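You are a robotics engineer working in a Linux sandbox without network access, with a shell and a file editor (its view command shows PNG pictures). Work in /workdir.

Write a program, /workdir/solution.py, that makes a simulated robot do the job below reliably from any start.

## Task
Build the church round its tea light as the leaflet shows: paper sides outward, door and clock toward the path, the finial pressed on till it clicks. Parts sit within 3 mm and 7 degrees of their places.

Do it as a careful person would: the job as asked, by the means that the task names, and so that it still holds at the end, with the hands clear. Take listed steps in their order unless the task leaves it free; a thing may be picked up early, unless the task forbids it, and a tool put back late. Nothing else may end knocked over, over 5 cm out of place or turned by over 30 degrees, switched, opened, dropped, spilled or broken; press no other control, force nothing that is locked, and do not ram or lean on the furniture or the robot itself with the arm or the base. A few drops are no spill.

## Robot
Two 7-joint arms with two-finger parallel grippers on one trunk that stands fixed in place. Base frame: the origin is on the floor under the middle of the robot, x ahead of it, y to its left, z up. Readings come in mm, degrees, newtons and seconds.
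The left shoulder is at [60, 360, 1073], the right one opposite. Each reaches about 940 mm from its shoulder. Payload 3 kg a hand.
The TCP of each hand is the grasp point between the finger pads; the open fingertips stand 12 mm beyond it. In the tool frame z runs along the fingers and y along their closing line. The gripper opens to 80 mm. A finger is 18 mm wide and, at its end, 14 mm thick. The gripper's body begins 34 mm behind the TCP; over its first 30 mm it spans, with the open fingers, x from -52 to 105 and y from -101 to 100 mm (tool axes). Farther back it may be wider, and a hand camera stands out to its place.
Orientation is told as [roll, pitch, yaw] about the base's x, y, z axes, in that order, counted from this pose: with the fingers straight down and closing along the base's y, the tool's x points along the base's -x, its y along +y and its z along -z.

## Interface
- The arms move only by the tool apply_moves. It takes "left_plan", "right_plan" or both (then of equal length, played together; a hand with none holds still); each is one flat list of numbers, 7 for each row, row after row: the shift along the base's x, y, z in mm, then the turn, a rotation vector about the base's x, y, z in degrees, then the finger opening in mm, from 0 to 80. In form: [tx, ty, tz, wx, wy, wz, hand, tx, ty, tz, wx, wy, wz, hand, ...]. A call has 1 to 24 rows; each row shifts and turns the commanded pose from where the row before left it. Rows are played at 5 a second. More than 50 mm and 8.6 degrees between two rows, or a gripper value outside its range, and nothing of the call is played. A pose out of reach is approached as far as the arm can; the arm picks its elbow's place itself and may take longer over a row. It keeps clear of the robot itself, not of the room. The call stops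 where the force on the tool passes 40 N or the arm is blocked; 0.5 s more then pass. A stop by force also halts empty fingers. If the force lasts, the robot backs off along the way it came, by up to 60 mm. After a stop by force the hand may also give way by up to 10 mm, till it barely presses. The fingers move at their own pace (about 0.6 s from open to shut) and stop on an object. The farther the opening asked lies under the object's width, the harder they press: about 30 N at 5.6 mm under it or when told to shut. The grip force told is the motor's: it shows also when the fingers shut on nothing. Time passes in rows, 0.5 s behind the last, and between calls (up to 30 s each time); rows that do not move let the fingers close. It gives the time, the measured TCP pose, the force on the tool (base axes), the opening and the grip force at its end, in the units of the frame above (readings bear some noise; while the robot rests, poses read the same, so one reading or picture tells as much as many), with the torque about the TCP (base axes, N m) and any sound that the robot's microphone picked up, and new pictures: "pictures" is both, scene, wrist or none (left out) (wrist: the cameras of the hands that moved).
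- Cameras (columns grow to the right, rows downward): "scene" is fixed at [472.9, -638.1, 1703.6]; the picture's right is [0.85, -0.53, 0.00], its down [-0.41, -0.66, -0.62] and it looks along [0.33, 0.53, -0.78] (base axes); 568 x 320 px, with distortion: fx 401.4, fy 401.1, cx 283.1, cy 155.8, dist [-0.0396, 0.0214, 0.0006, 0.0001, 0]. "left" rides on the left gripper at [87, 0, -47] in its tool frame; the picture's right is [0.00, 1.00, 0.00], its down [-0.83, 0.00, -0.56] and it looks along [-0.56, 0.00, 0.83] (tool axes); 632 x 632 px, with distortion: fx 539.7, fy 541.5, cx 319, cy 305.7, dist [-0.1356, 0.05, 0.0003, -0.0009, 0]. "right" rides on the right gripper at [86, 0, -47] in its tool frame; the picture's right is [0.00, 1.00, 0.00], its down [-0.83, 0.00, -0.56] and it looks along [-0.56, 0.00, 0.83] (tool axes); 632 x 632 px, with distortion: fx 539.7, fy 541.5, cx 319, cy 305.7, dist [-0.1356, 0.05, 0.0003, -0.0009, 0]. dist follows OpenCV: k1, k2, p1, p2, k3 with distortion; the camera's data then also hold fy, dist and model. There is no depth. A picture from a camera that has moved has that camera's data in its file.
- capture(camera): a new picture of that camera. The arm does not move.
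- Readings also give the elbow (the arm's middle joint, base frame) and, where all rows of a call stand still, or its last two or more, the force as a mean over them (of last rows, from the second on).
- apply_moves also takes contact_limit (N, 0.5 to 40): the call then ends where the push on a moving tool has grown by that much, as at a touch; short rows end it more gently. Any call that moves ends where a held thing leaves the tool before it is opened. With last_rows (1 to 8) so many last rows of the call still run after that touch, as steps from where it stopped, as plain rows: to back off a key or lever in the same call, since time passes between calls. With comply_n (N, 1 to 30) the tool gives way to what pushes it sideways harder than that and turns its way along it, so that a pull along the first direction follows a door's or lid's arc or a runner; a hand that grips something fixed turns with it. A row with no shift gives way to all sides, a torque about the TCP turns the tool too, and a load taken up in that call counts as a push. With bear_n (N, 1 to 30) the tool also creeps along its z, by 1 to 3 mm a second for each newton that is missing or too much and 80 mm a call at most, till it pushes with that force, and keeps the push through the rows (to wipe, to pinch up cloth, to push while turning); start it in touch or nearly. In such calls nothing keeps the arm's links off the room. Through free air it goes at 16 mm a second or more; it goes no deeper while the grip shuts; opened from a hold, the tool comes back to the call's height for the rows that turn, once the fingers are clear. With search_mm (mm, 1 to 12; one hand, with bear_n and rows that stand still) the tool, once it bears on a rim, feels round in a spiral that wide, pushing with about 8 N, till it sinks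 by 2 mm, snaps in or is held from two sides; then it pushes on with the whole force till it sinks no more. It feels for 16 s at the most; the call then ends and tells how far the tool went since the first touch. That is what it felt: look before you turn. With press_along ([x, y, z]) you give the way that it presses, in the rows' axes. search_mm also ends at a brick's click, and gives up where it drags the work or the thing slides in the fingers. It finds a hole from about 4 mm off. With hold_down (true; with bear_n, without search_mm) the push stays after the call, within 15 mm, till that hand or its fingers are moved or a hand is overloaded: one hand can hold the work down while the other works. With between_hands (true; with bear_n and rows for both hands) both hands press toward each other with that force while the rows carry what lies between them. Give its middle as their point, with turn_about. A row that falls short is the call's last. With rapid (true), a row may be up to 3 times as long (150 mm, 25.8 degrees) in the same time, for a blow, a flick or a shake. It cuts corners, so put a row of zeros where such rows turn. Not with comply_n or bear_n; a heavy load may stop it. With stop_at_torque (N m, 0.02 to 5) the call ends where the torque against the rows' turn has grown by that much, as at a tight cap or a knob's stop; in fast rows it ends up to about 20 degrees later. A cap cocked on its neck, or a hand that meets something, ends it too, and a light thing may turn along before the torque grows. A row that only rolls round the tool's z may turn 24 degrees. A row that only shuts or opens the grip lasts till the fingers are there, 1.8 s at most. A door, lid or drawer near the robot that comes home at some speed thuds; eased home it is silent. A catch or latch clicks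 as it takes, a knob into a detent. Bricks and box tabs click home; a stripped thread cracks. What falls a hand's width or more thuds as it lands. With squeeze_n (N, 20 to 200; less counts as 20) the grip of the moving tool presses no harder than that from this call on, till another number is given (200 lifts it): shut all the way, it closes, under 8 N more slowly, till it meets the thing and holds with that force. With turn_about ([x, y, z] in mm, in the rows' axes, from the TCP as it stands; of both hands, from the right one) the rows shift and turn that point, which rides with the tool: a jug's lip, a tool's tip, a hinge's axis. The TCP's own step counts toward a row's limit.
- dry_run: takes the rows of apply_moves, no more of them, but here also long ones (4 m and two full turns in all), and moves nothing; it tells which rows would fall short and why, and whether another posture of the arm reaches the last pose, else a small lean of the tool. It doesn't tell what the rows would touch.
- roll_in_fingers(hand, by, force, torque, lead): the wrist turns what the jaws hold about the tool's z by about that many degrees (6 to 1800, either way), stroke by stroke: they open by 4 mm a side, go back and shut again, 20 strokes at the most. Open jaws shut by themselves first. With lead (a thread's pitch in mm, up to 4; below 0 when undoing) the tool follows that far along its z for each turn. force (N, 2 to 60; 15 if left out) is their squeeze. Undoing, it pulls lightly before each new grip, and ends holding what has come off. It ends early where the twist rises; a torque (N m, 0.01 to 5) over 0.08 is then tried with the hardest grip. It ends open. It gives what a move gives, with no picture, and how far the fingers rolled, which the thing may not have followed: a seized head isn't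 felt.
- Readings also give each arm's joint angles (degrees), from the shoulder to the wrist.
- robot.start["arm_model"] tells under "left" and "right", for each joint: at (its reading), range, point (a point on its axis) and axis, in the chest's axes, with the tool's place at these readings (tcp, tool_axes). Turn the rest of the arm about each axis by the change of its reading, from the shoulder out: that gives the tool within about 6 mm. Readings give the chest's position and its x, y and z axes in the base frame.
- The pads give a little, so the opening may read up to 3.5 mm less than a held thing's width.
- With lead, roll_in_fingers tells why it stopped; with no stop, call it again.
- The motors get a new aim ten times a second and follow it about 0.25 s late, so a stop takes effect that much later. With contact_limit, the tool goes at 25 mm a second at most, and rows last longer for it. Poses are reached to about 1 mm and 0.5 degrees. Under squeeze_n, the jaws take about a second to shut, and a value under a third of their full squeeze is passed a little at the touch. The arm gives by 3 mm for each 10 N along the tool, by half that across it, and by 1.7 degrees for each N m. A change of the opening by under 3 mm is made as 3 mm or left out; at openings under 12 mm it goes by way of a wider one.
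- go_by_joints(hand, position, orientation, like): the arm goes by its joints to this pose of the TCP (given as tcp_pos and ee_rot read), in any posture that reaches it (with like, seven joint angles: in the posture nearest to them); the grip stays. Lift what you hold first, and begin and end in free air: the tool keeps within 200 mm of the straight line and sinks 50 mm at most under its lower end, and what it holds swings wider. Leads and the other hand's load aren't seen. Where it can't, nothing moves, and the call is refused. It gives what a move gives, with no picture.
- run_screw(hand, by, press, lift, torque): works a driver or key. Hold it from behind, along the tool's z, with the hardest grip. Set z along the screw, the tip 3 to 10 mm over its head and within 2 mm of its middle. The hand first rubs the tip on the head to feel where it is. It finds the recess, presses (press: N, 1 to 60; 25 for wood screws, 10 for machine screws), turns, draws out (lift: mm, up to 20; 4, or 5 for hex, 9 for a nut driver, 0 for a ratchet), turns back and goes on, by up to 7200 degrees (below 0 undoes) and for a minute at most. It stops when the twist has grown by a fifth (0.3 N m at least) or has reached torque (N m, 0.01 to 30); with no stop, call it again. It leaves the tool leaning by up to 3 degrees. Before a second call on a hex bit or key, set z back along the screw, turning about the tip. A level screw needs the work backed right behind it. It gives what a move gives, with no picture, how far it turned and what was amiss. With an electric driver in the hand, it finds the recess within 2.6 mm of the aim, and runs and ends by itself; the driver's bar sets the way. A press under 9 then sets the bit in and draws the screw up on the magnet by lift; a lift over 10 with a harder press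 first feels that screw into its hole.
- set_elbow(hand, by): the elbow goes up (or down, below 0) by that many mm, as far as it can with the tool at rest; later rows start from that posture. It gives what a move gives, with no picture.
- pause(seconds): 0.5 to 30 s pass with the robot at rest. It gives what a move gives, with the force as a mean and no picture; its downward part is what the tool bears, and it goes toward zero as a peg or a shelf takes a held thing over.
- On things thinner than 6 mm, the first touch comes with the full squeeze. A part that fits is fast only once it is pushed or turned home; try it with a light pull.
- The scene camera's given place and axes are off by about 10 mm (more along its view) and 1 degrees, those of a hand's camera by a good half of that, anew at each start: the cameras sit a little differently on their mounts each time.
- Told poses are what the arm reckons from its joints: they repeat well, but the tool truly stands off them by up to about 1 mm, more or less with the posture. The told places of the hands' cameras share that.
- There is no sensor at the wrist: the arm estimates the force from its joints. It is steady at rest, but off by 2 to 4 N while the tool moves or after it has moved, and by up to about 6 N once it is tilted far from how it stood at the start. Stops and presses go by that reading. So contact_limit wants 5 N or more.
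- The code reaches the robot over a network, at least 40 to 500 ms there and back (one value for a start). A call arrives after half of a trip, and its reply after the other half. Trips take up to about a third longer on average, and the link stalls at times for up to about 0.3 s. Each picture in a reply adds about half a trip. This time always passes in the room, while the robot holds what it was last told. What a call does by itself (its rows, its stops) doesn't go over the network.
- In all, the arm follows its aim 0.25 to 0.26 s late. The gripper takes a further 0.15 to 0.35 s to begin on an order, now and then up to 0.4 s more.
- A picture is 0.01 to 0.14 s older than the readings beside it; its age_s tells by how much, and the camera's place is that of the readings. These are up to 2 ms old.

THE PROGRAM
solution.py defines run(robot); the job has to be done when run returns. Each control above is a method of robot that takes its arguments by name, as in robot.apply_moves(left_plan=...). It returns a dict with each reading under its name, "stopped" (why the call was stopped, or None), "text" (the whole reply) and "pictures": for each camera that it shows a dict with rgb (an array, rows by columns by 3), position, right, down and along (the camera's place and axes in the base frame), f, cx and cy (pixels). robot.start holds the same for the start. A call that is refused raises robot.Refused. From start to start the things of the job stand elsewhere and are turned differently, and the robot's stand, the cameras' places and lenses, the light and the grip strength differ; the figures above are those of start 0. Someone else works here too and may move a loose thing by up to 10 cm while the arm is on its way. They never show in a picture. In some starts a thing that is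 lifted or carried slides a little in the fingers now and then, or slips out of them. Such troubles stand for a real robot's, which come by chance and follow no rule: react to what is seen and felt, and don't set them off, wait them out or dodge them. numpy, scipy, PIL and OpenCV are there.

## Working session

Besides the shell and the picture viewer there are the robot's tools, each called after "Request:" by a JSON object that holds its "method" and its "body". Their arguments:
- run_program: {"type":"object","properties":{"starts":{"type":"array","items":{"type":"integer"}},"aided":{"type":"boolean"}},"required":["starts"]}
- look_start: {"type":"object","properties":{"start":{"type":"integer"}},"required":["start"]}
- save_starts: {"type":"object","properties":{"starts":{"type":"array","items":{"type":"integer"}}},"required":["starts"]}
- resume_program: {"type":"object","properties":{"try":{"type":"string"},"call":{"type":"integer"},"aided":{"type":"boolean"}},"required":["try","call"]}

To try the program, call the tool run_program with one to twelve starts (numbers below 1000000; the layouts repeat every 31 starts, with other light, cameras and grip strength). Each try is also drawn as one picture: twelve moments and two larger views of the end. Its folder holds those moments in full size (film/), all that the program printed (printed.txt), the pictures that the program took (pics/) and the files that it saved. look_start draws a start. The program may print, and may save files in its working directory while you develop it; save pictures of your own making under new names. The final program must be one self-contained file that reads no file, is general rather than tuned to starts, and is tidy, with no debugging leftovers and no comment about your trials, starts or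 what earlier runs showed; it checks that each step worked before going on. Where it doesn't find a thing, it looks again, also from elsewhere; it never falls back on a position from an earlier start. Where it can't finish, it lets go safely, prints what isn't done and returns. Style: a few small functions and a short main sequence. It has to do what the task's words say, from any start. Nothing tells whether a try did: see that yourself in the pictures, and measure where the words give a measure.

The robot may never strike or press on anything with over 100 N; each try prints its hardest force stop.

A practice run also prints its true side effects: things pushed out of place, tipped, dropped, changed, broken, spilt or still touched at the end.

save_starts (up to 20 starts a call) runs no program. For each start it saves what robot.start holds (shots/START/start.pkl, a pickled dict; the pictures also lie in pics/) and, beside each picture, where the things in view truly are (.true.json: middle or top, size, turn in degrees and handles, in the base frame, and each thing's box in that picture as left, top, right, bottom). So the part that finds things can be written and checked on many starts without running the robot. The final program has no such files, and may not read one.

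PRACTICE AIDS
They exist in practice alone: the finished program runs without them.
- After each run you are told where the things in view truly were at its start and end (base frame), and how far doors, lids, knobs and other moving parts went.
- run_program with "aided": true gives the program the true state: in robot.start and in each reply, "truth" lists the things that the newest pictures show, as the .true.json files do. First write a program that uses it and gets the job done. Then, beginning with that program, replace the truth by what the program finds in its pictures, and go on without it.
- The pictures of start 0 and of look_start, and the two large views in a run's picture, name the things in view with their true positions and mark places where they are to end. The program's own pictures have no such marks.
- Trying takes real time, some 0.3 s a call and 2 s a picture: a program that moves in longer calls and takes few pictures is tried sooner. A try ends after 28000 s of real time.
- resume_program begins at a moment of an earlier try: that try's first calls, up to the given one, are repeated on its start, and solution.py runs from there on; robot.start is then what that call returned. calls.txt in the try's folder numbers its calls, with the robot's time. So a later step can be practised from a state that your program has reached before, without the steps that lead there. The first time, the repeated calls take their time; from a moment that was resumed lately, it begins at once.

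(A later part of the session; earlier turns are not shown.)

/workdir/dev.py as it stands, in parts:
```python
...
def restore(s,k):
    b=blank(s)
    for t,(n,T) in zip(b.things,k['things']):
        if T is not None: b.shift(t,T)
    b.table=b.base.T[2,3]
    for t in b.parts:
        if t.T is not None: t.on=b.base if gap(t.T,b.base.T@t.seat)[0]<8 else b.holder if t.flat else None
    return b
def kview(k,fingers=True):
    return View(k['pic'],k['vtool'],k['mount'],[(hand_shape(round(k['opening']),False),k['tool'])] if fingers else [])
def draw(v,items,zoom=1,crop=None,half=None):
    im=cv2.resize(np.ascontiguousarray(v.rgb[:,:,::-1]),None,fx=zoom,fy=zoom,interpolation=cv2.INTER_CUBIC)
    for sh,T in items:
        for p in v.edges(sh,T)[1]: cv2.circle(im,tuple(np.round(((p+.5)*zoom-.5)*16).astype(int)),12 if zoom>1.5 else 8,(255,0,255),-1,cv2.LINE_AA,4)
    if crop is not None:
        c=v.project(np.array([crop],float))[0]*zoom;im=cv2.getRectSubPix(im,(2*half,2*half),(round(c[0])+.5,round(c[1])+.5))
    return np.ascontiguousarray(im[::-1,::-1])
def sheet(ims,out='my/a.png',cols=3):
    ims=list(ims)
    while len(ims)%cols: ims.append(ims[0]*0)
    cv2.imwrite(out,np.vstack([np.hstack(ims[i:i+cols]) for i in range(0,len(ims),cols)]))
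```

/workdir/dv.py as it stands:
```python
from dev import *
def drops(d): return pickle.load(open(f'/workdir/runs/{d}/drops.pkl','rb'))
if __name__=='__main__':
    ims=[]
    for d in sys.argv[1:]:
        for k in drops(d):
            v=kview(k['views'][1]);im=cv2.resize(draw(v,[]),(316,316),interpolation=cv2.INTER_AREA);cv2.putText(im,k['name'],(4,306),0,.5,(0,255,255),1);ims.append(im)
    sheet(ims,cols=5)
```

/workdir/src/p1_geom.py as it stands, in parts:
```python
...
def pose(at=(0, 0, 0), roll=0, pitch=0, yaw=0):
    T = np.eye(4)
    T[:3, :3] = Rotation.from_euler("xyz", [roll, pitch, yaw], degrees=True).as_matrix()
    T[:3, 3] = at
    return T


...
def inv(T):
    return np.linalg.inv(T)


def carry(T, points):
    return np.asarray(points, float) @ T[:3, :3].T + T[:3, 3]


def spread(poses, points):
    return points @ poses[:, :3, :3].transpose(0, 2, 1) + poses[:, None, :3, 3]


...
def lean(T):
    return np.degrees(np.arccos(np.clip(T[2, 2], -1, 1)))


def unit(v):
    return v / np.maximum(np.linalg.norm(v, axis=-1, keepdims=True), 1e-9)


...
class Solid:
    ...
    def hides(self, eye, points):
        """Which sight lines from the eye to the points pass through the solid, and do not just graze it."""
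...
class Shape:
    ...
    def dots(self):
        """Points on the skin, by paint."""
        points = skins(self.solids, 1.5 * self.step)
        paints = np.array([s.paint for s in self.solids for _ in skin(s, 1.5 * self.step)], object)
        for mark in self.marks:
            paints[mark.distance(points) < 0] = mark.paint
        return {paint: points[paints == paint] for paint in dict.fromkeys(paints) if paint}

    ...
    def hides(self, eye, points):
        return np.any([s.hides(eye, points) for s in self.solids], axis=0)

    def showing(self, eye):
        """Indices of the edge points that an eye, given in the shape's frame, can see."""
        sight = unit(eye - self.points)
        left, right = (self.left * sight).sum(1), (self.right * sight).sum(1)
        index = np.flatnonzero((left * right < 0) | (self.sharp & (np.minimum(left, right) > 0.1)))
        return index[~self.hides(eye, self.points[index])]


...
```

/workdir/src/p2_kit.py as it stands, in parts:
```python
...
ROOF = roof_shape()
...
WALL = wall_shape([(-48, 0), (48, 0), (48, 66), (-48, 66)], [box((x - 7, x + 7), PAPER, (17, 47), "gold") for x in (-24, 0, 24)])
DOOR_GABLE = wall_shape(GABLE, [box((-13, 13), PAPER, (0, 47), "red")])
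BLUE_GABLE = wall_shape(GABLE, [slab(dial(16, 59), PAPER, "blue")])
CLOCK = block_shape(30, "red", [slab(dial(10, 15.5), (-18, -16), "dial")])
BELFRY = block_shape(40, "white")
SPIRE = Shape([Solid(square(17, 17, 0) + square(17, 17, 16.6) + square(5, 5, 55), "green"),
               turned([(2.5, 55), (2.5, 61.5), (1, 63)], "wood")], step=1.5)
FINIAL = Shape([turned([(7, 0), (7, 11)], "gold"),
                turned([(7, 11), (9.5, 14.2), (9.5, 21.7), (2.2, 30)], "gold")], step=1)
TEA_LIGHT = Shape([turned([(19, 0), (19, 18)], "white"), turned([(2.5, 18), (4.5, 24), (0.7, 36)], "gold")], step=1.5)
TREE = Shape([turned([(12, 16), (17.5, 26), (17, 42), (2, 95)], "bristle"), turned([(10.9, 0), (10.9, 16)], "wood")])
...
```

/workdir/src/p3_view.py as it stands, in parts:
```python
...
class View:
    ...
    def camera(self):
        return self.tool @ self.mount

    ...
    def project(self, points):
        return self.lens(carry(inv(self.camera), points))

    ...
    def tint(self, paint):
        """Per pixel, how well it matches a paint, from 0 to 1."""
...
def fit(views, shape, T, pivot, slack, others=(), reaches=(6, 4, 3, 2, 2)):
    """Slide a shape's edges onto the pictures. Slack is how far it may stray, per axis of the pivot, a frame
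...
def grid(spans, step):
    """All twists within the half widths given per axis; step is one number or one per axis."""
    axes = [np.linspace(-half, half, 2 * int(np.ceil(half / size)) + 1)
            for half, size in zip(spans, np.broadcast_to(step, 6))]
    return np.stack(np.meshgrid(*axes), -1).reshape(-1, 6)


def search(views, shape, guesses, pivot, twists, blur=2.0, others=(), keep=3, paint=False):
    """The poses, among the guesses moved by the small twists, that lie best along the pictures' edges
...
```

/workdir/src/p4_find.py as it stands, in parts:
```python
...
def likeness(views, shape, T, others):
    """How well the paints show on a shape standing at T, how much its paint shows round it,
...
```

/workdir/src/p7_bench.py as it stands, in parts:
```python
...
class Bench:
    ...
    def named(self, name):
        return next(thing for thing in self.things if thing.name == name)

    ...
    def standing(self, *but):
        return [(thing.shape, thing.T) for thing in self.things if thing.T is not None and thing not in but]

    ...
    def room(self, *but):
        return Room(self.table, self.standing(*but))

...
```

View /workdir/my/a.png

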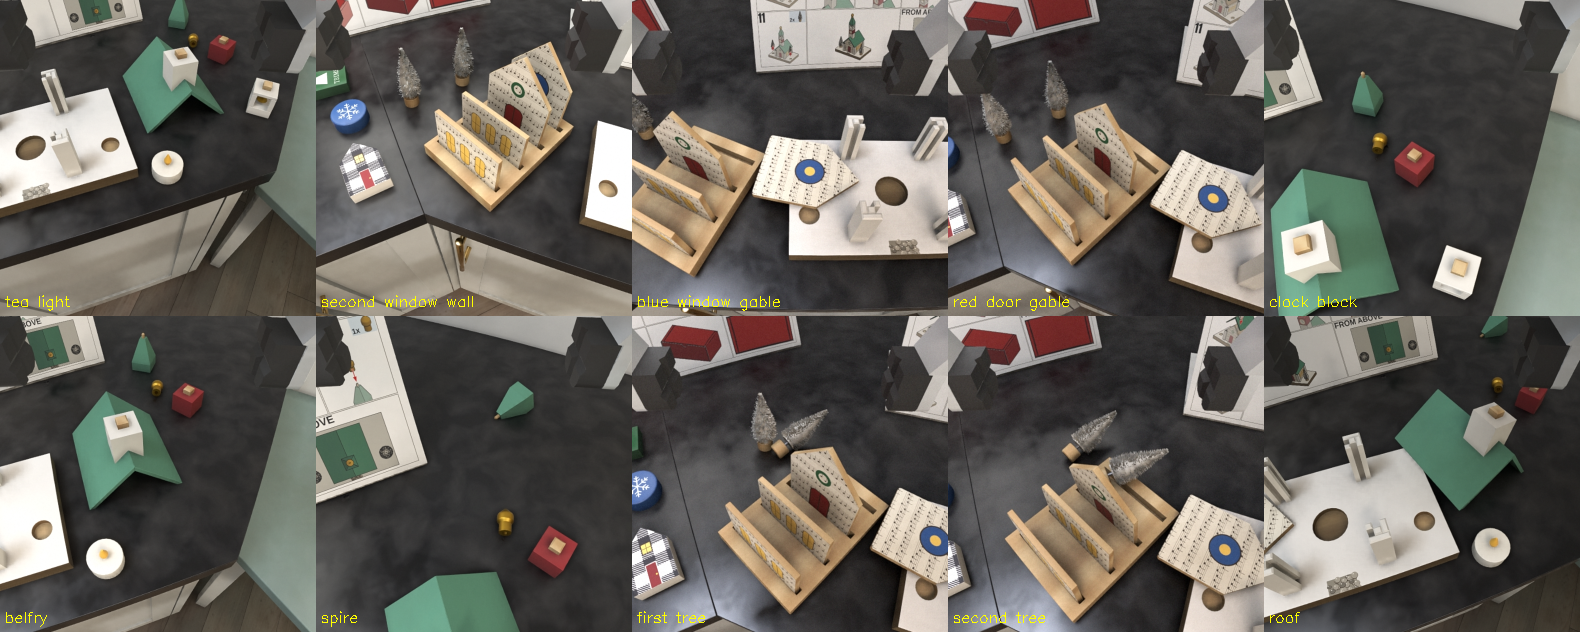

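Request:
{"method": "run_program", "body": {"starts": [1,2,4,5,7,9], "aided": true}}

```text
start 1: the program ran to its end; ended at 750 s after 421 calls; force stops 0; side effects: none; picture: runs/029_start1/film.png
truly, at the start (base frame, mm): church base middle [652.0, -32.0, 951.0], turned -90.0 degrees; battery tea light middle [574.0, -212.0, 928.0], turned -55.0 degrees; window wall middle [595.0, 201.0, 949.0], turned -105.0 degrees; window wall middle [636.0, 190.0, 949.0], turned -105.0 degrees; red door gable middle [676.0, 180.0, 975.0], turned -105.0 degrees; blue window gable middle [717.0, 169.0, 975.0], turned -105.0 degrees; church roof middle [705.0, -244.0, 955.0], turned -90.0 degrees; clock block middle [603.0, -293.0, 929.0], turned -56.0 degrees; belfry middle [848.0, -353.0, 934.0], turned 95.0 degrees; spire middle [662.0, -385.0, 941.0], turned -133.0 degrees; snowy tree middle [689.0, 370.0, 957.0], turned 101.0 degrees; snowy tree middle [847.0, 113.0, 957.0], turned -171.0 degrees; finial middle [776.0, -449.0, 919.0], turned 138.0 degrees; wall holder middle [656.0, 185.0, 919.0], turned -105.0 degrees; house ornament middle [551.0, 354.0, 919.0], turned -40.0 degrees; glitter tin middle [620.0, 422.0, 919.0], turned -45.0 degrees
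truly, at the end (base frame, mm): church base middle [652.0, -32.0, 951.0], turned -90.0 degrees; battery tea light middle [569.0, -216.0, 928.0], turned -55.0 degrees; window wall middle [595.0, 201.0, 949.0], turned -105.0 degrees; window wall middle [636.0, 190.0, 949.0], turned -105.0 degrees; red door gable middle [676.0, 181.0, 975.0], turned -105.0 degrees; blue window gable middle [715.0, 162.0, 975.0], turned -105.0 degrees; church roof middle [656.0, -168.0, 965.0], turned -91.0 degrees; clock block middle [612.0, -242.0, 929.0], turned -63.0 degrees; belfry middle [879.0, -410.0, 927.0], turned -15.0 degrees; spire middle [849.0, -381.0, 922.0], turned 68.0 degrees; snowy tree middle [695.0, 254.0, 935.0], turned 58.0 degrees; snowy tree middle [846.0, 114.0, 957.0], turned -172.0 degrees; finial middle [776.0, -449.0, 919.0], turned 138.0 degrees; wall holder middle [656.0, 185.0, 919.0], turned -105.0 degrees; red mailer front wall middle [325.0, 558.0, 911.0], turned to 0.0 degrees (shut 90.0, open 0.0); red mailer right front ear middle [409.0, 475.0, 911.0], turned to -0.0 degrees (shut 90.0, open 0.0)
truly, parts that move: red mailer right inner wall turns from 90 (shut) to 0 (open) degrees: 0 at the start, 0 to 0 on the way, 0 at the end; red mailer front wall turns from 90 (shut) to 0 (open) degrees: 0 at the start, 0 to 0 on the way, 0 at the end; red mailer right outer wall turns from 90 (shut) to 0 (open) degrees: -0 at the start, -0 to -0 on the way, -0 at the end; red mailer right wall top turns from 90 (shut) to 0 (open) degrees: 0 at the start, 0 to 0 on the way, 0 at the end; red mailer right front ear turns from 90 (shut) to 0 (open) degrees: -0 at the start, -0 to -0 on the way, -0 at the end

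start 2: the program ran to its end; ended at 693 s after 401 calls; force stops 0; side effects: none; picture: runs/029_start2/film.png
truly, at the start (base frame, mm): church base middle [652.0, -32.0, 951.0], turned -90.0 degrees; battery tea light middle [707.0, -375.0, 928.0], turned 99.0 degrees; window wall middle [593.0, 178.0, 949.0], turned -93.0 degrees; window wall middle [635.0, 175.0, 949.0], turned -93.0 degrees; red door gable middle [677.0, 173.0, 975.0], turned -93.0 degrees; blue window gable middle [719.0, 171.0, 975.0], turned -93.0 degrees; church roof middle [748.0, -209.0, 955.0], turned -71.0 degrees; clock block middle [559.0, -210.0, 929.0], turned -61.0 degrees; belfry middle [575.0, -284.0, 934.0], turned 117.0 degrees; spire middle [660.0, -319.0, 941.0], turned 104.0 degrees; snowy tree middle [796.0, 113.0, 957.0], turned -48.0 degrees; snowy tree middle [754.0, 278.0, 957.0], turned -147.0 degrees; finial middle [817.0, -359.0, 919.0], turned -12.0 degrees; wall holder middle [656.0, 174.0, 919.0], turned -93.0 degrees; house ornament middle [551.0, 354.0, 919.0], turned -40.0 degrees
truly, at the end (base frame, mm): church base middle [652.0, -32.0, 951.0], turned -90.0 degrees; battery tea light middle [716.0, -323.0, 928.0], turned 129.0 degrees; window wall middle [592.0, 178.0, 949.0], turned -93.0 degrees; window wall middle [634.0, 175.0, 949.0], turned -93.0 degrees; red door gable middle [682.0, 184.0, 931.0], turned -3.0 degrees; blue window gable middle [844.0, 139.0, 913.0], turned -93.0 degrees; church roof middle [692.0, -166.0, 965.0], turned -88.0 degrees; clock block middle [549.0, -173.0, 927.0], turned -26.0 degrees; belfry middle [604.0, -209.0, 934.0], turned -171.0 degrees; spire middle [660.0, -319.0, 941.0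], turned 104.0 degrees; snowy tree middle [742.0, 38.0, 935.0], turned 148.0 degrees; snowy tree middle [835.0, 295.0, 935.0], turned 93.0 degrees; finial middle [817.0, -359.0, 919.0], turned -12.0 degrees; wall holder middle [656.0, 174.0, 919.0], turned -93.0 degrees; red mailer front wall middle [325.0, 558.0, 911.0], turned to 0.0 degrees (shut 90.0, open 0.0); red mailer right front ear middle [409.0, 475.0, 911.0], turned to -0.0 degrees (shut 90.0, open 0.0)
truly, parts that move: red mailer front wall turns from 90 (shut) to 0 (open) degrees: 0 at the start, 0 to 0 on the way, 0 at the end; red mailer back wall turns from 90 (shut) to 0 (open) degrees: -0 at the start, -0 to -0 on the way, -0 at the end; red mailer right back ear turns from 90 (shut) to 0 (open) degrees: 0 at the start, 0 to 0 on the way, 0 at the end; red mailer right front ear turns from 90 (shut) to 0 (open) degrees: -0 at the start, -0 to -0 on the way, -0 at the end; red mailer right lid wing turns from 90 (shut) to 0 (open) degrees: 0 at the start, 0 to 0 on the way, 0 at the end

start 4: the program ran to its end; ended at 867 s after 400 calls; force stops 0; side effects: none; picture: runs/029_start4/film.png
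truly, at the start (base frame, mm): church base middle [652.0, -32.0, 951.0], turned -90.0 degrees; battery tea light middle [582.0, -202.0, 928.0], turned -49.0 degrees; window wall middle [643.0, 187.0, 949.0], turned -108.0 degrees; window wall middle [683.0, 174.0, 949.0], turned -108.0 degrees; red door gable middle [723.0, 162.0, 975.0], turned -108.0 degrees; blue window gable middle [763.0, 149.0, 975.0], turned -108.0 degrees; church roof middle [718.0, -230.0, 955.0], turned -99.0 degrees; clock block middle [588.0, -302.0, 929.0], turned -80.0 degrees; belfry middle [662.0, -355.0, 934.0], turned -83.0 degrees; spire middle [880.0, -378.0, 941.0], turned -8.0 degrees; snowy tree middle [667.0, 355.0, 957.0], turned -79.0 degrees; snowy tree middle [891.0, 266.0, 957.0], turned -152.0 degrees; finial middle [726.0, -422.0, 919.0], turned 10.0 degrees; wall holder middle [703.0, 168.0, 919.0], turned -108.0 degrees; house ornament middle [551.0, 354.0, 919.0], turned -40.0 degrees
truly, at the end (base frame, mm): church base middle [652.0, -32.0, 951.0], turned -90.0 degrees; battery tea light middle [591.0, -203.0, 928.0], turned -42.0 degrees; window wall middle [643.0, 187.0, 949.0], turned -108.0 degrees; window wall middle [683.0, 174.0, 949.0], turned -108.0 degrees; red door gable middle [723.0, 163.0, 975.0], turned -108.0 degrees; blue window gable middle [694.0, 160.0, 987.0], turned -115.0 degrees; church roof middle [783.0, -244.0, 955.0], turned -99.0 degrees; clock block middle [594.0, -263.0, 929.0], turned -82.0 degrees; belfry middle [660.0, -340.0, 934.0], turned -79.0 degrees; snowy tree middle [706.0, 285.0, 935.0], turned 51.0 degrees; snowy tree middle [830.0, 154.0, 935.0], turned -135.0 degrees; leaflet middle [992.0, -34.0, 1043.0],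 turned -88.0 degrees; wall holder middle [703.0, 168.0, 919.0], turned -108.0 degrees; red mailer right inner wall middle [533.0, 474.0, 911.0], turned to 0.0 degrees (shut 90.0, open 0.0)
truly, parts that move: red mailer right inner wall turns from 90 (shut) to 0 (open) degrees: 0 at the start, 0 to 0 on the way, 0 at the end; red mailer front wall turns from 90 (shut) to 0 (open) degrees: 0 at the start, 0 to 0 on the way, 0 at the end; red mailer right outer wall turns from 90 (shut) to 0 (open) degrees: -0 at the start, -0 to -0 on the way, -0 at the end; red mailer right wall top turns from 90 (shut) to 0 (open) degrees: 0 at the start, 0 to 0 on the way, 0 at the end; red mailer right front ear turns from 90 (shut) to 0 (open) degrees: -0 at the start, -0 to -0 on the way, -0 at the end

start 5: the program ran to its end; ended at 817 s after 417 calls; force stops 0; side effects: none; picture: runs/029_start5/film.png
truly, at the start (base frame, mm): church base middle [652.0, -32.0, 951.0], turned -90.0 degrees; battery tea light middle [561.0, -189.0, 928.0], turned 66.0 degrees; window wall middle [592.0, 180.0, 949.0], turned -83.0 degrees; window wall middle [633.0, 185.0, 949.0], turned -83.0 degrees; red door gable middle [675.0, 190.0, 975.0], turned -83.0 degrees; blue window gable middle [717.0, 195.0, 975.0], turned -83.0 degrees; church roof middle [780.0, -270.0, 955.0], turned 27.0 degrees; clock block middle [611.0, -252.0, 929.0], turned -55.0 degrees; belfry middle [663.0, -340.0, 934.0], turned 85.0 degrees; spire middle [870.0, -414.0, 941.0], turned 7.0 degrees; snowy tree middle [835.0, 270.0, 957.0], turned -42.0 degrees; snowy tree middle [754.0, 313.0, 957.0], turned 164.0 degrees; finial middle [728.0, -411.0, 919.0], turned 50.0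 degrees; wall holder middle [654.0, 187.0, 919.0], turned -83.0 degrees; house ornament middle [552.0, 354.0, 919.0], turned -40.0 degrees
truly, at the end (base frame, mm): church base middle [652.0, -32.0, 951.0], turned -90.0 degrees; battery tea light middle [555.0, -186.0, 928.0], turned 65.0 degrees; window wall middle [650.0, 120.0, 938.0], turned -170.0 degrees; window wall middle [629.0, 187.0, 949.0], turned -83.0 degrees; red door gable middle [675.0, 191.0, 975.0], turned -82.0 degrees; blue window gable middle [709.0, 197.0, 975.0], turned -83.0 degrees; church roof middle [750.0, -230.0, 955.0], turned 79.0 degrees; clock block middle [612.0, -252.0, 929.0], turned -55.0 degrees; belfry middle [665.0, -338.0, 934.0], turned 85.0 degrees; spire middle [732.0, -387.0, 922.0], turned 120.0 degrees; snowy tree middle [867.0, 217.0, 935.0], turned -65.0 degrees; snowy tree middle [777.0, 189.0, 935.0], turned 64.0 degrees; finial middle [682.0, -368.0, 919.0], turned 121.0 degrees; leaflet middle [954.0, -9.0, 1043.0], turned -76.0 degrees; red mailer front wall middle [325.0, 558.0, 911.0], turned to 0.0 degrees (shut 90.0, open 0.0); wall holder middle [654.0, 187.0, 919.0], turned -83.0 degrees
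truly, parts that move: red mailer right front ear turns from 90 (shut) to 0 (open) degrees: -0 at the start, -0 to -0 on the way, -0 at the end; red mailer right inner wall turns from 90 (shut) to 0 (open) degrees: 0 at the start, 0 to 0 on the way, 0 at the end; red mailer front wall turns from 90 (shut) to 0 (open) degrees: 0 at the start, 0 to 0 on the way, 0 at the end; red mailer right wall top turns from 90 (shut) to 0 (open) degrees: 0 at the start, 0 to 0 on the way, 0 at the end

start 7: the program ran to its end; ended at 280 s after 126 calls; force stops 0; side effects: none; picture: runs/029_start7/film.png
truly, at the start (base frame, mm): church base middle [652.0, -32.0, 951.0], turned -90.0 degrees; battery tea light middle [587.0, -204.0, 928.0], turned -45.0 degrees; window wall middle [618.0, 196.0, 949.0], turned -75.0 degrees; window wall middle [659.0, 207.0, 949.0], turned -75.0 degrees; red door gable middle [699.0, 218.0, 975.0], turned -75.0 degrees; blue window gable middle [740.0, 229.0, 975.0], turned -75.0 degrees; church roof middle [705.0, -244.0, 955.0], turned -90.0 degrees; clock block middle [584.0, -307.0, 929.0], turned 31.0 degrees; belfry middle [874.0, -322.0, 934.0], turned 111.0 degrees; spire middle [673.0, -394.0, 941.0], turned -67.0 degrees; snowy tree middle [868.0, 304.0, 957.0], turned 39.0 degrees; snowy tree middle [790.0, 379.0, 957.0], turned 80.0 degrees; finial middle [752.0, -452.0, 919.0], turned -148.0 degrees; wall holder middle [679.0, 212.0, 919.0], turned -75.0 degrees; house ornament middle [552.0, 354.0, 919.0], turned -40.0 degrees; glitter tin middle [620.0, 422.0, 919.0], turned -45.0 degrees
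truly, at the end (base frame, mm): church base middle [652.0, -32.0, 951.0], turned -90.0 degrees; battery tea light middle [588.0, -202.0, 928.0], turned -46.0 degrees; window wall middle [618.0, 196.0, 949.0], turned -75.0 degrees; window wall middle [659.0, 207.0, 949.0], turned -75.0 degrees; red door gable middle [693.0, 215.0, 975.0], turned -75.0 degrees; blue window gable middle [740.0, 229.0, 975.0], turned -75.0 degrees; church roof middle [705.0, -244.0, 955.0], turned -90.0 degrees; clock block middle [584.0, -307.0, 929.0], turned 31.0 degrees; belfry middle [874.0, -322.0, 934.0], turned 111.0 degrees; spire middle [673.0, -394.0, 941.0], turned -67.0 degrees; snowy tree middle [868.0, 304.0, 957.0], turned 39.0 degrees; snowy tree middle [790.0, 379.0, 957.0], turned 80.0 degrees; finial middle [752.0, -452.0, 919.0], turned -148.0 degrees; wall holder middle [679.0, 212.0, 919.0], turned -75.0 degrees; house ornament middle [552.0, 354.0, 919.0], turned -40.0 degrees; glitter tin middle [620.0, 422.0, 919.0], turned -45.0 degrees
truly, parts that move: red mailer front wall turns from 90 (shut) to 0 (open) degrees: 0 at the start, 0 to 0 on the way, 0 at the end; red mailer right front ear turns from 90 (shut) to 0 (open) degrees: -0 at the start, -0 to -0 on the way, -0 at the end; red mailer right outer wall turns from 90 (shut) to 0 (open) degrees: -0 at the start, -0 to -0 on the way, -0 at the end; red mailer right wall top turns from 90 (shut) to 0 (open) degrees: 0 at the start, 0 to 0 on the way, 0 at the end; red mailer right inner wall turns from 90 (shut) to 0 (open) degrees: 0 at the start, 0 to 0 on the way, 0 at the end

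start 9: the program ran to its end; ended at 869 s after 413 calls; force stops 0; side effects: none; picture: runs/029_start9/film.png
truly, at the start (base frame, mm): church base middle [711.0, -87.0, 951.0], turned -90.0 degrees; battery tea light middle [673.0, -432.0, 928.0], turned -32.0 degrees; window wall middle [633.0, 210.0, 949.0], turned -114.0 degrees; window wall middle [671.0, 193.0, 949.0], turned -114.0 degrees; red door gable middle [709.0, 176.0, 975.0], turned -114.0 degrees; blue window gable middle [748.0, 159.0, 975.0], turned -114.0 degrees; church roof middle [839.0, -320.0, 955.0], turned -48.0 degrees; clock block middle [909.0, -440.0, 929.0], turned -26.0 degrees; belfry middle [647.0, -284.0, 934.0], turned 14.0 degrees; spire middle [698.0, -360.0, 941.0], turned 5.0 degrees; snowy tree middle [854.0, 195.0, 957.0], turned -40.0 degrees; snowy tree middle [820.0, 298.0, 957.0], turned 29.0 degrees; finial middle [592.0, -307.0, 919.0], turned 137.0 degrees; wall holder middle [690.0, 184.0, 919.0], turned -114.0 degrees; house ornament middle [587.0, 318.0, 919.0], turned -40.0 degrees; red mailer right inner wall middle [568.0, 439.0, 911.0], turned to 0.0 degrees (shut 90.0, open 0.0)
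truly, at the end (base frame, mm): church base middle [711.0, -87.0, 951.0], turned -90.0 degrees; battery tea light middle [674.0, -432.0, 928.0], turned -32.0 degrees; window wall middle [647.0, 178.0, 961.0], turned -122.0 degrees; window wall middle [671.0, 193.0, 949.0], turned -114.0 degrees; red door gable middle [703.0, 179.0, 975.0], turned -114.0 degrees; blue window gable middle [728.0, 168.0, 978.0], turned -114.0 degrees; church roof middle [767.0, -304.0, 955.0], turned -50.0 degrees; clock block middle [909.0, -439.0, 929.0], turned -26.0 degrees; belfry middle [646.0, -284.0, 934.0], turned 15.0 degrees; spire middle [698.0, -360.0, 941.0], turned 5.0 degrees; snowy tree middle [840.0, 108.0, 935.0], turned -7.0 degrees; snowy tree middle [876.0, 296.0, 935.0], turned -16.0 degrees; finial middle [592.0, -307.0, 919.0], turned 137.0 degrees; leaflet middle [1051.0, -72.0, 1043.0], turned -93.0 degrees; red mailer front wall middle [360.0, 523.0, 911.0], turned to 0.0 degrees (shut 90.0, open 0.0); red mailer left front ear middle [277.0, 608.0, 911.0], turned to -0.0 degrees (shut 90.0, open 0.0)
truly, parts that move: red mailer right inner wall turns from 90 (shut) to 0 (open) degrees: 0 at the start, 0 to 0 on the way, 0 at the end; red mailer right wall top turns from 90 (shut) to 0 (open) degrees: 0 at the start, 0 to 0 on the way, 0 at the end; red mailer left outer wall turns from 90 (shut) to 0 (open) degrees: -0 at the start, -0 to -0 on the way, -0 at the end; red mailer right outer wall turns from 90 (shut) to 0 (open) degrees: -0 at the start, -0 to -0 on the way, -0 at the end; red mailer right front ear turns from 90 (shut) to 0 (open) degrees: -0 at the start, -0 to -0 on the way, -0 at the end; red mailer left wall top turns from 90 (shut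) to 0 (open) degrees: 0 at the start, 0 to 0 on the way, 0 at the end; red mailer front wall turns from 90 (shut) to 0 (open) degrees: 0 at the start, 0 to 0 on the way, 0 at the end; red mailer left front ear turns from 90 (shut) to 0 (open) degrees: -0 at the start, -0 to -0 on the way, -0 at the end
```

```bash
cd /workdir && grep -h "DROP \|TROUBLE\|CRASH\|Error" runs/029_*/log.txt | grep -v WILL | sed 's/array//; s/  */ /g; s/\.\([], ]\)/\1/g; s/\.0//g; s/DROP //; s/first //; s/second //; s/window //' | sort
```

```text
CRASH ~~^^^^^^^^^^^^^^^^^^
TROUBLE the fingers met something
TROUBLE the fingers met something
TROUBLE the fingers met something
TROUBLE the fingers met something
TROUBLE the roof is not where it was
TROUBLE the tree is not where it was
TROUBLE the wall holder is not where it was
TROUBLE the wall holder is not where it was
belfry tilt 0 from [ -5 41 188] -> (([ 3, -28, 24]), 0, [910, 958])
belfry tilt 0 from [ 1 1 90] -> (([ 1, -0, 24]), 0, [910, 958])
belfry tilt 0 from [ 35 84 204] -> (([-2, -7, 24]), 0, [910, 958])
belfry tilt 0 from [-0 0 65] -> (([-0, 0, 24]), 0, [910, 958])
belfry tilt 15 from [-14 28 187] -> (([ 40, -81, 17]), 90, [910, 944])
blue gable tilt 0 from [ -1 -0 136] -> (([-1, -7, 65]), 0, [916, 1034])
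blue gable tilt 0 from [ -5 -12 182] -> (([ 1, 3, 77]), 0, [928, 1046])
blue gable tilt 0 from [-72 -1 153] -> (([ 4, 12, 77]), 0, [928, 1046])
blue gable tilt 30 from [ 1 -1 93] -> (([-1, 3, 65]), 0, [916, 1034])
blue gable tilt 45 from [ 0 -1 227] -> (([-20, 8, 68]), 23, [923, 1034])
clock block tilt 0 from [ 0 0 145] -> (([ 1, -0, 19]), 0, [910, 948])
clock block tilt 0 from [ 30 79 187] -> (([-40, -42, 17]), 90, [910, 944])
clock block tilt 0 from [ 7 40 185] -> (([-0, -3, 19]), 0, [910, 948])
clock block tilt 30 from [ -2 1 134] -> (([ 0, 1, 19]), 0, [910, 948])
clock block tilt 30 from [ 16 84 185] -> (([ -6, -29, 19]), 0, [910, 948])
red door gable tilt 0 from [ -0 -0 134] -> (([ 1, 2, 65]), 0, [916, 1034])
red door gable tilt 0 from [ -47 -123 182] -> (([ 52, 133, 21]), 90, [928, 934])
red door gable tilt 0 from [-0 1 56] -> (([-0, -0, 65]), 0, [916, 1034])
roof tilt 0 from [-32 127 189] -> (([-17, -51, 55]), 10, [910, 1021])
roof tilt 0 from [-35 49 193] -> (([ 6, -10, 45]), 0, [910, 1001])
roof tilt 0 from [-48 89 188] -> (([ -8, -46, 55]), 10, [910, 1021])
roof tilt 0 from [-75 38 194] -> (([ 3, -22, 45]), 0, [910, 1001])
spire tilt 30 from [ 1 -2 57] -> (([-1, 0, 31]), 0, [910, 973])
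spire tilt 30 from [ 10 88 187] -> (([177, -84, 12]), 107, [896, 947])
spire tilt 30 from [-96 60 163] -> (([-43, -32, 12]), 107, [896, 947])
tea light tilt 0 from [ -0 -0 136] -> (([-5, 3, 18]), 0, [910, 946])
tea light tilt 0 from [ -0 0 106] -> (([ 0, -0, 18]), 0, [910, 946])
tea light tilt 0 from [ -2 0 168] -> (([-3, -4, 18]), 0, [910, 946])
tea light tilt 0 from [ 0 1 135] -> (([ 1, 1, 18]), 0, [910, 946])
tea light tilt 0 from [ 2 52 185] -> (([ 5, 0, 18]), 0, [910, 946])
tea light tilt 0 from [ 6 7 187] -> (([ 3, -9, 18]), 0, [910, 946])
tree tilt 35 from [ -0 0 135] -> (([ 39, -70, 25]), 71, [896, 975])
tree tilt 35 from [ -3 2 188] -> (([ 1, -0, 47]), 0, [910, 1005])
tree tilt 35 from [ -36 -119 162] -> (([59, -6, 25]), 71, [898, 972])
tree tilt 35 from [ 0 1 184] -> (([80, 16, 25]), 71, [896, 974])
tree tilt 35 from [ 2 -1 92] -> (([ 31, -54, 25]), 71, [903, 968])
tree tilt 35 from [-25 -23 174] -> (([ 9, -66, 25]), 71, [898, 973])
tree tilt 35 from [-60 -40 190] -> (([ 64, -78, 25]), 71, [896, 974])
tree tilt 35 from [-61 -46 165] -> (([ 0, -66, 25]), 71, [899, 972])
tree tilt 45 from [-21 -56 179] -> (([78, 53, 25]), 71, [899, 971])
wall tilt 30 from [ 0 -0 55] -> (([-1, 1, 39]), 0, [916, 982])
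wall tilt 30 from [ 19 -41 182] -> (([-4, 10, 51]), 0, [928, 994])
wall tilt 30 from [ 55 -112 175] -> (([ 3, 52, 28]), 37, [910, 967])
```

```bash
cd /workdir && tail -15 runs/029_start7/log.txt | cut -c1-200; grep -B4 "TROUBLE" runs/029_*/log.txt | cut -c10-150
```

```text
  File "solution.py", line 1072, in look_from
    return look_at(bench, point, distance, lambda eye: unit(eye - point) @ unit(side))
  File "solution.py", line 1067, in look_at
    travel(bench, arm, posture, None if arm.load else 80)
    ~~~~~~^^^^^^^^^^^^^^^^^^^^^^^^^^^^^^^^^^^^^^^^^^^^^^^
  File "solution.py", line 1038, in travel
    swing_over(arm, bench.airspace(), posture, opening)
    ~~~~~~~~~~^^^^^^^^^^^^^^^^^^^^^^^^^^^^^^^^^^^^^^^^^
  File "solution.py", line 1022, in swing_over
    arm.swing(step)
    ~~~~~~~~~^^^^^^
  File "solution.py", line 792, in swing
    raise Trouble(f"the {self.name} arm met something")
<run_path>.Trouble: the left arm met something

start1/log.txt-  INJECT at [675.8, 180.9, 1070.0]
start1/log.txt-DROP red door gable tilt 0 from [-0.  1. 56.] -> (array([-0., -0., 65.]), 0, [916.0, 1034.0])
start1/log.txt-plan second window wall 130 l 0.0 0.0 False
start1/log.txt-  20 measure 0.94 0.73 [0.2 0.1] 
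start1/log.txt:TROUBLE the fingers met something

start2/log.txt-  MOVED belfry [ 575. -284.  934.] [ 607. -207.  934.] tilt 0 call 266
start2/log.txt-DROP belfry tilt 0 from [ 35.  84. 204.] -> (array([-2., -7., 24.]), 0, [910.0, 958.0])
start2/log.txt-plan spire 281 r 0.43 30.0 False
start2/log.txt-  23 measure 0.97 0.82 [0.4 0.2] 
start2/log.txt:TROUBLE the fingers met something
start2/log.txt-plan first tree 290 r 0.36 35.0 False
start2/log.txt-  24 tree 0.19 [10.5  0.7] 
start2/log.txt:TROUBLE the first tree is not where it was

start4/log.txt-  INJECT at [721.9, 161.6, 1148.6]
start4/log.txt-DROP red door gable tilt 0 from [ -0.  -0. 134.] -> (array([ 1.,  2., 65.]), 0, [916.0, 1034.0])
start4/log.txt-plan first window wall 139 l 0.0 0.0 False
start4/log.txt-  19 measure 0.94 0.75 [0.4 0. ] 
start4/log.txt:TROUBLE the fingers met something

start4/log.txt-  INJECT at [827.6, 218.4, 1124.2]
start4/log.txt-DROP second tree tilt 35 from [-61. -46. 165.] -> (array([  0., -66.,  25.]), 71, [899.0, 972.0])
start4/log.txt-plan roof 389 r 0.0 0.0 False
start4/log.txt-  28 measure 0.2 0.19 [11.2  1.6] 
start4/log.txt:TROUBLE the roof is not where it was

start5/log.txt-  INJECT at [716.9, 195.3, 1106.5]
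start5/log.txt-DROP blue window gable tilt 30 from [ 1. -1. 93.] -> (array([-1.,  3., 65.]), 0, [916.0, 1034.0])
start5/log.txt-plan first window wall 163 l 2.66 30.0 False
start5/log.txt-  20 measure 0.65 0.8 [1.1 0.4] 
start5/log.txt:TROUBLE the wall holder is not where it was

start9/log.txt-  INJECT at [636.1, 146.5, 1160.7]
start9/log.txt-DROP second window wall tilt 30 from [ 19. -41. 182.] -> (array([-4., 10., 51.]), 0, [928.0, 994.0])
start9/log.txt-plan first window wall 187 l 2.54 30.0 False
start9/log.txt-  20 measure 0.61 0.24 [1.5 0.3] 
start9/log.txt:TROUBLE the wall holder is not where it was

start9/log.txt-  INJECT at [646.3, -284.3, 1014.0]
start9/log.txt-DROP belfry tilt 0 from [-0.  0. 65.] -> (array([-0.,  0., 24.]), 0, [910.0, 958.0])
start9/log.txt-plan spire 266 r 0.47 30.0 False
start9/log.txt-  23 measure 0.97 0.82 [0.4 0. ] 
start9/log.txt:TROUBLE the fingers met something
```

```bash
cd /workdir && for s in 1 2 4 9; do echo == $s; n=$(grep -B2 "fingers met" runs/029_start$s/log.txt | grep ^plan | awk '{print $(NF-4)}'); grep -v truth runs/029_start$s/moves.txt | awk -v a=$n '$1>=a && $1<=a+16' | grep -B2 "stopped" | cut -c1-260; done; echo; grep -v truth runs/029_start7/moves.txt | tail -5 | cut -c1-300; tail -3 runs/029_start7/calls.txt | cut -c1-500
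```

```text
== 1
135 apply left 266.1 [595.2, 201.6, 1039.0] [-0.1, -0.1, -104.9] [7.4, 3.7, 9.1, 118.9, -0.5, 57.5, -88.1] 16.3 [-0.1, 0.8, -0.4]  
136 apply left 268.1 [594.9, 201.5, 1018.7] [0.3, 0.2, -104.9] [7.5, 4.8, 9.2, 120.7, -1.2, 54.2, -87.6] 16.3 [-1.3, -0.1, -0.3]  
137 apply left 270.2 [595.3, 201.6, 998.5] [1.0, -0.1, -104.9] [7.4, 6.1, 9.2, 122.5, -1.2, 50.5, -87.6] 16.3 [-1.9, -2.6, 2.1]  stopped in row 7 (left hand): the force on the tool changed by as much as was asked; the c
== 2
286 apply right 504.2 [662.6, -328.6, 991.8] [-0.1, 29.8, -76.0] [-6.2, 19.7, 1.6, 104.5, 29.6, 69.1, 57.2] 50.1 [0.6, -5.3, 1.1]  
287 apply right 505.8 [662.0, -327.5, 971.2] [-0.2, 29.9, -76.0] [-6.1, 21.1, 1.7, 105.5, 30.1, 66.9, 56.2] 50.1 [0.3, -5.7, 0.1]  
288 apply right 508.1 [662.6, -329.5, 943.6] [0.4, 30.2, -76.1] [-6.3, 23.3, 1.9, 106.6, 31.4, 63.9, 54.1] 50.1 [0.5, -6.1, 1.2]  stopped in row 8 (right hand): the force on the tool changed by as much as was asked; the 
== 4
146 apply left 351.2 [642.1, 187.5, 1037.2] [-0.1, 0.0, 72.4] [19.5, 11.8, -3.2, 108.3, 0.8, 59.8, 88.4] 16.4 [0.1, -0.2, -0.5]  
147 apply left 353.4 [641.8, 187.6, 1017.8] [-0.1, 0.0, 72.4] [19.5, 12.9, -3.2, 109.8, 0.9, 57.3, 88.3] 16.4 [0.8, -1.3, 0.1]  
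148 apply left 355.7 [642.7, 187.6, 998.2] [-0.6, 0.0, 72.4] [19.4, 14.1, -3.1, 111.3, 1.0, 54.0, 88.2] 16.4 [0.4, 1.0, 2.4]  stopped in row 7 (left hand): the force on the tool changed by as much as was asked; the c
== 9
275 apply right 590.8 [689.2, -361.1, 992.3] [0.0, 29.8, -175.5] [-1.6, 10.6, 2.2, 129.1, 9.1, 10.7, -192.6] 50.0 [-1.3, 3.0, -1.6]  
276 apply right 592.9 [688.8, -360.4, 972.6] [-0.1, 29.8, -175.5] [-2.1, 12.8, 3.0, 129.5, 9.7, 8.0, -193.2] 50.0 [-1.2, 1.9, -1.0]  
277 apply right 595.8 [689.1, -360.5, 935.2] [-0.4, 30.2, -175.7] [-7.8, 17.6, 8.4, 130.0, 6.5, 2.5, -191.3] 50.0 [-1.1, 1.1, -0.2]  stopped in row 8 (right hand): the force on the tool changed by as much as was asked; the 

122 apply left 272.2 [691.4, 217.9, 1172.6] [-0.1, 25.2, -179.9] [9.4, 2.0, 4.4, 109.1, -8.8, 44.6, -161.2] 79.6 [-0.7, -0.1, 1.0]  
123 apply left 273.4 [691.4, 217.9, 1172.6] [-0.1, 25.2, -179.9] [9.4, 2.0, 4.4, 109.1, -8.8, 44.6, -161.2] 79.6 [-0.6, -0.1, 1.0]  
124 go_by left 275.8 [673.8, 210.6, 1164.8] [14.8, 12.4, -127.8] [10.5, 2.0, 4.4, 107.9, -6.9, 51.9, -111.2] 79.6 [0.7, -0.2, 1.3]  
125 go_by left 277.8 [653.1, 202.7, 1158.9] [12.6, -2.3, -79.4] [11.5, 1.9, 4.3, 106.6, -4.3, 59.2, -61.5] 79.6 [1.2, 0.5, 0.8]  
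126 apply left 280.0 [631.6, 193.9, 1153.4] [3.3, -5.2, -29.8] [12.7, 2.3, 4.2, 104.9, -2.4, 66.9, -12.0] 80.0 [0.2, 0.4, 1.1]  
124 275.8 s go_by_joints
125 277.8 s go_by_joints
126 280.0 s apply_moves
```

```bash
cd /workdir && cat > f1.py <<'E'
from dv import *
TIPS={TEA_LIGHT:[pose(),pose(pitch=90),pose(pitch=136)],CLOCK:[pose(),pose(pitch=90)],BELFRY:[pose(),pose(pitch=90)],SPIRE:[pose(),pose(pitch=107)],
 FINIAL:[pose(),pose(pitch=94)],TREE:[pose(),pose(pitch=71)],ROOF:[pose(),pose(roll=90),pose(roll=-90)]}
for w in(WALL,DOOR_GABLE,BLUE_GABLE): TIPS[w]=[pose(roll=r) for r in (0,-22,22,-45,45,-68,68,-90,90)]+[pose(pitch=p) for p in(-20,20)]
def scan(views, shape, poses, others):
    """How well a shape lies along the pictures' edges and on its paints at many poses of one orientation."""
    total, T = 0, poses.mean(0)
    for view in views:
        def pixels(points):
            return view.project(spread(poses, points).reshape(-1, 3)).reshape(len(poses), -1, 2)
        def sample(image, where):
            return cv2.remap(image, where.astype(np.float32), None, cv2.INTER_NEAREST)
        eye = carry(inv(T), view.camera[:3, 3])
        index = shape.showing(eye)
        index = index[::len(index) // 36 + 1]
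        where = pixels(shape.points[index])
        y, x = unit(pixels(shape.points[index] + shape.along[index]) - where).transpose(2, 0, 1)
        grain = sample(view.grain(BL), where)
        total = total + (grain[..., 0] * (x * x - y * y) - grain[..., 1] * 2 * x * y).mean(1)
        shown = {p: d[~shape.hides(eye, d)] for p, d in thin(shape).items()}
        shown = {p: d for p, d in shown.items() if len(d)}
        w=sum(len(d)**.5 for d in shown.values())
        total = total + PW*sum(sample(view.tint(p), pixels(d)).mean(1)*len(d)**.5 for p, d in shown.items())/w
    return total/len(views)
BL=4;PW=1
@functools.lru_cache(None)
def thin(shape):
    n=sum(map(len,shape.dots.values()))
    return {p:d[np.random.default_rng(0).permutation(len(d))[:max(8,60*len(d)//n)]] for p,d in shape.dots.items()}
def rummage(views, shape, tips, turns, centre, radius, room, others,K=16):
    cells = grid((radius, radius, 0, 0, 0, 0), 6)[:, :3] + centre*[1,1,0]
    cells = cells[np.linalg.norm((cells-centre)[:,:2],axis=1)<radius]
    found=[];size=np.ptp(shape.corners,axis=0).max()
    for tip in tips:
        step=30 if size<70 else 15
        for yaw in np.arange(0,360/turns if lean(tip)<1 else 360,step):
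            turn=pose(yaw=yaw)@tip@pose(-shape.middle)
            poses=np.tile(turn,(len(cells),1,1));poses[:,:3,3]+=cells
            P=spread(poses,shape.corners);H=room.maps[0]
            c=np.rint(P[...,:2]-room.origin).astype(int).clip(0,np.array(H.shape)-1)
            poses[:,2,3]+=(np.minimum(H[c[...,0],c[...,1]],room.table+20)-P[...,2]).max(1)
            s=scan(views,shape,poses,others)
            mid=spread(poses,shape.middle[None])[:,0]
            for sh,T in others:
                s[np.linalg.norm(mid-carry(T,sh.middle),axis=1)<20]=-1
            found.append((s.max(),poses[s.argmax()]))
    out=[]
    for s,T in sorted(found,key=first,reverse=True)[:K]:
        pivot=pose(shape.middle);pivot[:3,:3]=T[:3,:3].T
        T=search(views,shape,[T],pivot,grid((4,4,12,8,8,8),(2,2,3,4,4,4)) if shape is not TREE else grid((6,6,8,5,5,10),(2,2,2,5,5,5)),2.5,others,1,True)[0]
        T,share=fit(views,shape,T,pivot,(3,3,3,3,3,3),others,(8,6,4,3,2,2))
        paint,halo,sight=likeness(views,shape,T,others)
        out.append(((share+paint-halo)/2*min(1,sight/.4),T,s,share,paint,halo))
    return sorted(out,key=first,reverse=True)
def cases():
    for d in sorted(glob.glob('/workdir/runs/02[89]_*/drops.pkl')):
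        d=d.split('/')[-2]
        for k in drops(d): yield d,k
def setup(d,k):
    b=restore(int(d.split('start')[1]),k);th=b.named(k['name']);vs=[kview(v) for v in k['views']]
    return b,th,vs
if __name__=='__main__':
  ims=[]
  for i,(d,k) in enumerate(cases()):
    if not any(a in k['name'] or a==str(i) for a in sys.argv[1:]): continue
    b,th,vs=setup(d,k);t0=time.time();t=k['true'];c=np.r_[k['last'][:2],b.table]
    f=rummage(vs[1:],th.shape,TIPS[th.shape],4 if th.shape is CLOCK else len(th.turns),c,140,b.room(),b.standing())
    m,T,*r=f[0];mid=carry(T,th.shape.middle);e=[np.linalg.norm(carry(x[1],th.shape.middle)-t['centre']) for x in f]
    far=[x[0] for x,ee in zip(f,e) if ee>12]
    print(i,d[4:],th.name[-9:],f"off{np.linalg.norm((t['centre']-c)[:2]):.0f} m{m:.2f}",np.round(r,2),f"err {e[0]:.1f} lean {lean(T):.0f}/{t['tilt']} false {max(far+[0]):.2f} best {min(e):.0f} {time.time()-t0:.0f}s",flush=True)
    ims.append(draw(vs[1],[(th.shape,T)],1,t['centre'],130))
  sheet(ims,cols=6)
E
(python3 f1.py wall gable > /tmp/o1 2>&1; cp my/a.png my/w.png) & sleep 1; sed 's#sheet(ims,cols=6)#sheet(ims,"my/b.png",cols=6)#' f1.py > /tmp/f1b.py; PYTHONPATH=. OMP_NUM_THREADS=1 python3 /tmp/f1b.py tree spire roof > /tmp/o2 2>&1; wait; cat /tmp/o1 /tmp/o2
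```

```text
1 start0 ndow wall off1 m0.69 [1.18 0.65 0.75 0.02] err 4.7 lean 7/0 false 0.53 best 5 17s
2 start0 dow gable off27 m0.79 [1.46 0.92 0.65 0.  ] err 0.5 lean 90/90 false 0.75 best 1 22s
3 start0 oor gable off0 m0.65 [1.36 0.45 0.94 0.08] err 54.9 lean 103/0 false 0.65 best 4 20s
11 start1 oor gable off0 m0.87 [1.35 0.94 0.8  0.  ] err 0.5 lean 0/0 false 0.69 best 1 22s
12 start1 dow gable off7 m0.80 [1.34 0.94 0.66 0.  ] err 43.3 lean 0/0 false 0.80 best 43 24s
20 start2 ndow wall off1 m0.64 [1.16 0.55 0.8  0.07] err 54.6 lean 90/0 false 0.64 best 12 20s
21 start2 dow gable off4 m0.67 [1.37 0.45 0.9  0.01] err 68.5 lean 82/0 false 0.67 best 64 20s
22 start2 oor gable off143 m0.84 [1.44 0.93 0.74 0.  ] err 0.7 lean 90/90 false 0.63 best 1 20s
28 start4 oor gable off2 m0.73 [1.42 0.5  0.96 0.  ] err 76.6 lean 87/0 false 0.73 best 3 21s
29 start4 dow gable off13 m0.77 [1.47 0.9  0.71 0.06] err 0.8 lean 0/0 false 0.64 best 1 23s
36 start5 ndow wall off52 m0.84 [1.46 0.72 0.97 0.01] err 84.6 lean 94/37 false 0.84 best 3 19s
37 start5 dow gable off3 m0.76 [1.21 0.69 0.97 0.15] err 96.1 lean 90/0 false 0.76 best 40 20s
46 start9 dow gable off21 m0.61 [1.28 0.31 0.92 0.02] err 43.0 lean 71/23 false 0.61 best 1 22s
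47 start9 ndow wall off11 m0.92 [1.68 0.97 0.88 0.  ] err 1.0 lean 0/0 false 0.73 best 1 20s
Traceback (most recent call last):
  File "/tmp/f1b.py", line 1, in <module>
    from dv import *
  File "/workdir/dv.py", line 1, in <module>
    from dev import *
  File "/workdir/dev.py", line 2, in <module>
    import numpy as np, cv2
ModuleNotFoundError: No module named 'cv2'
```

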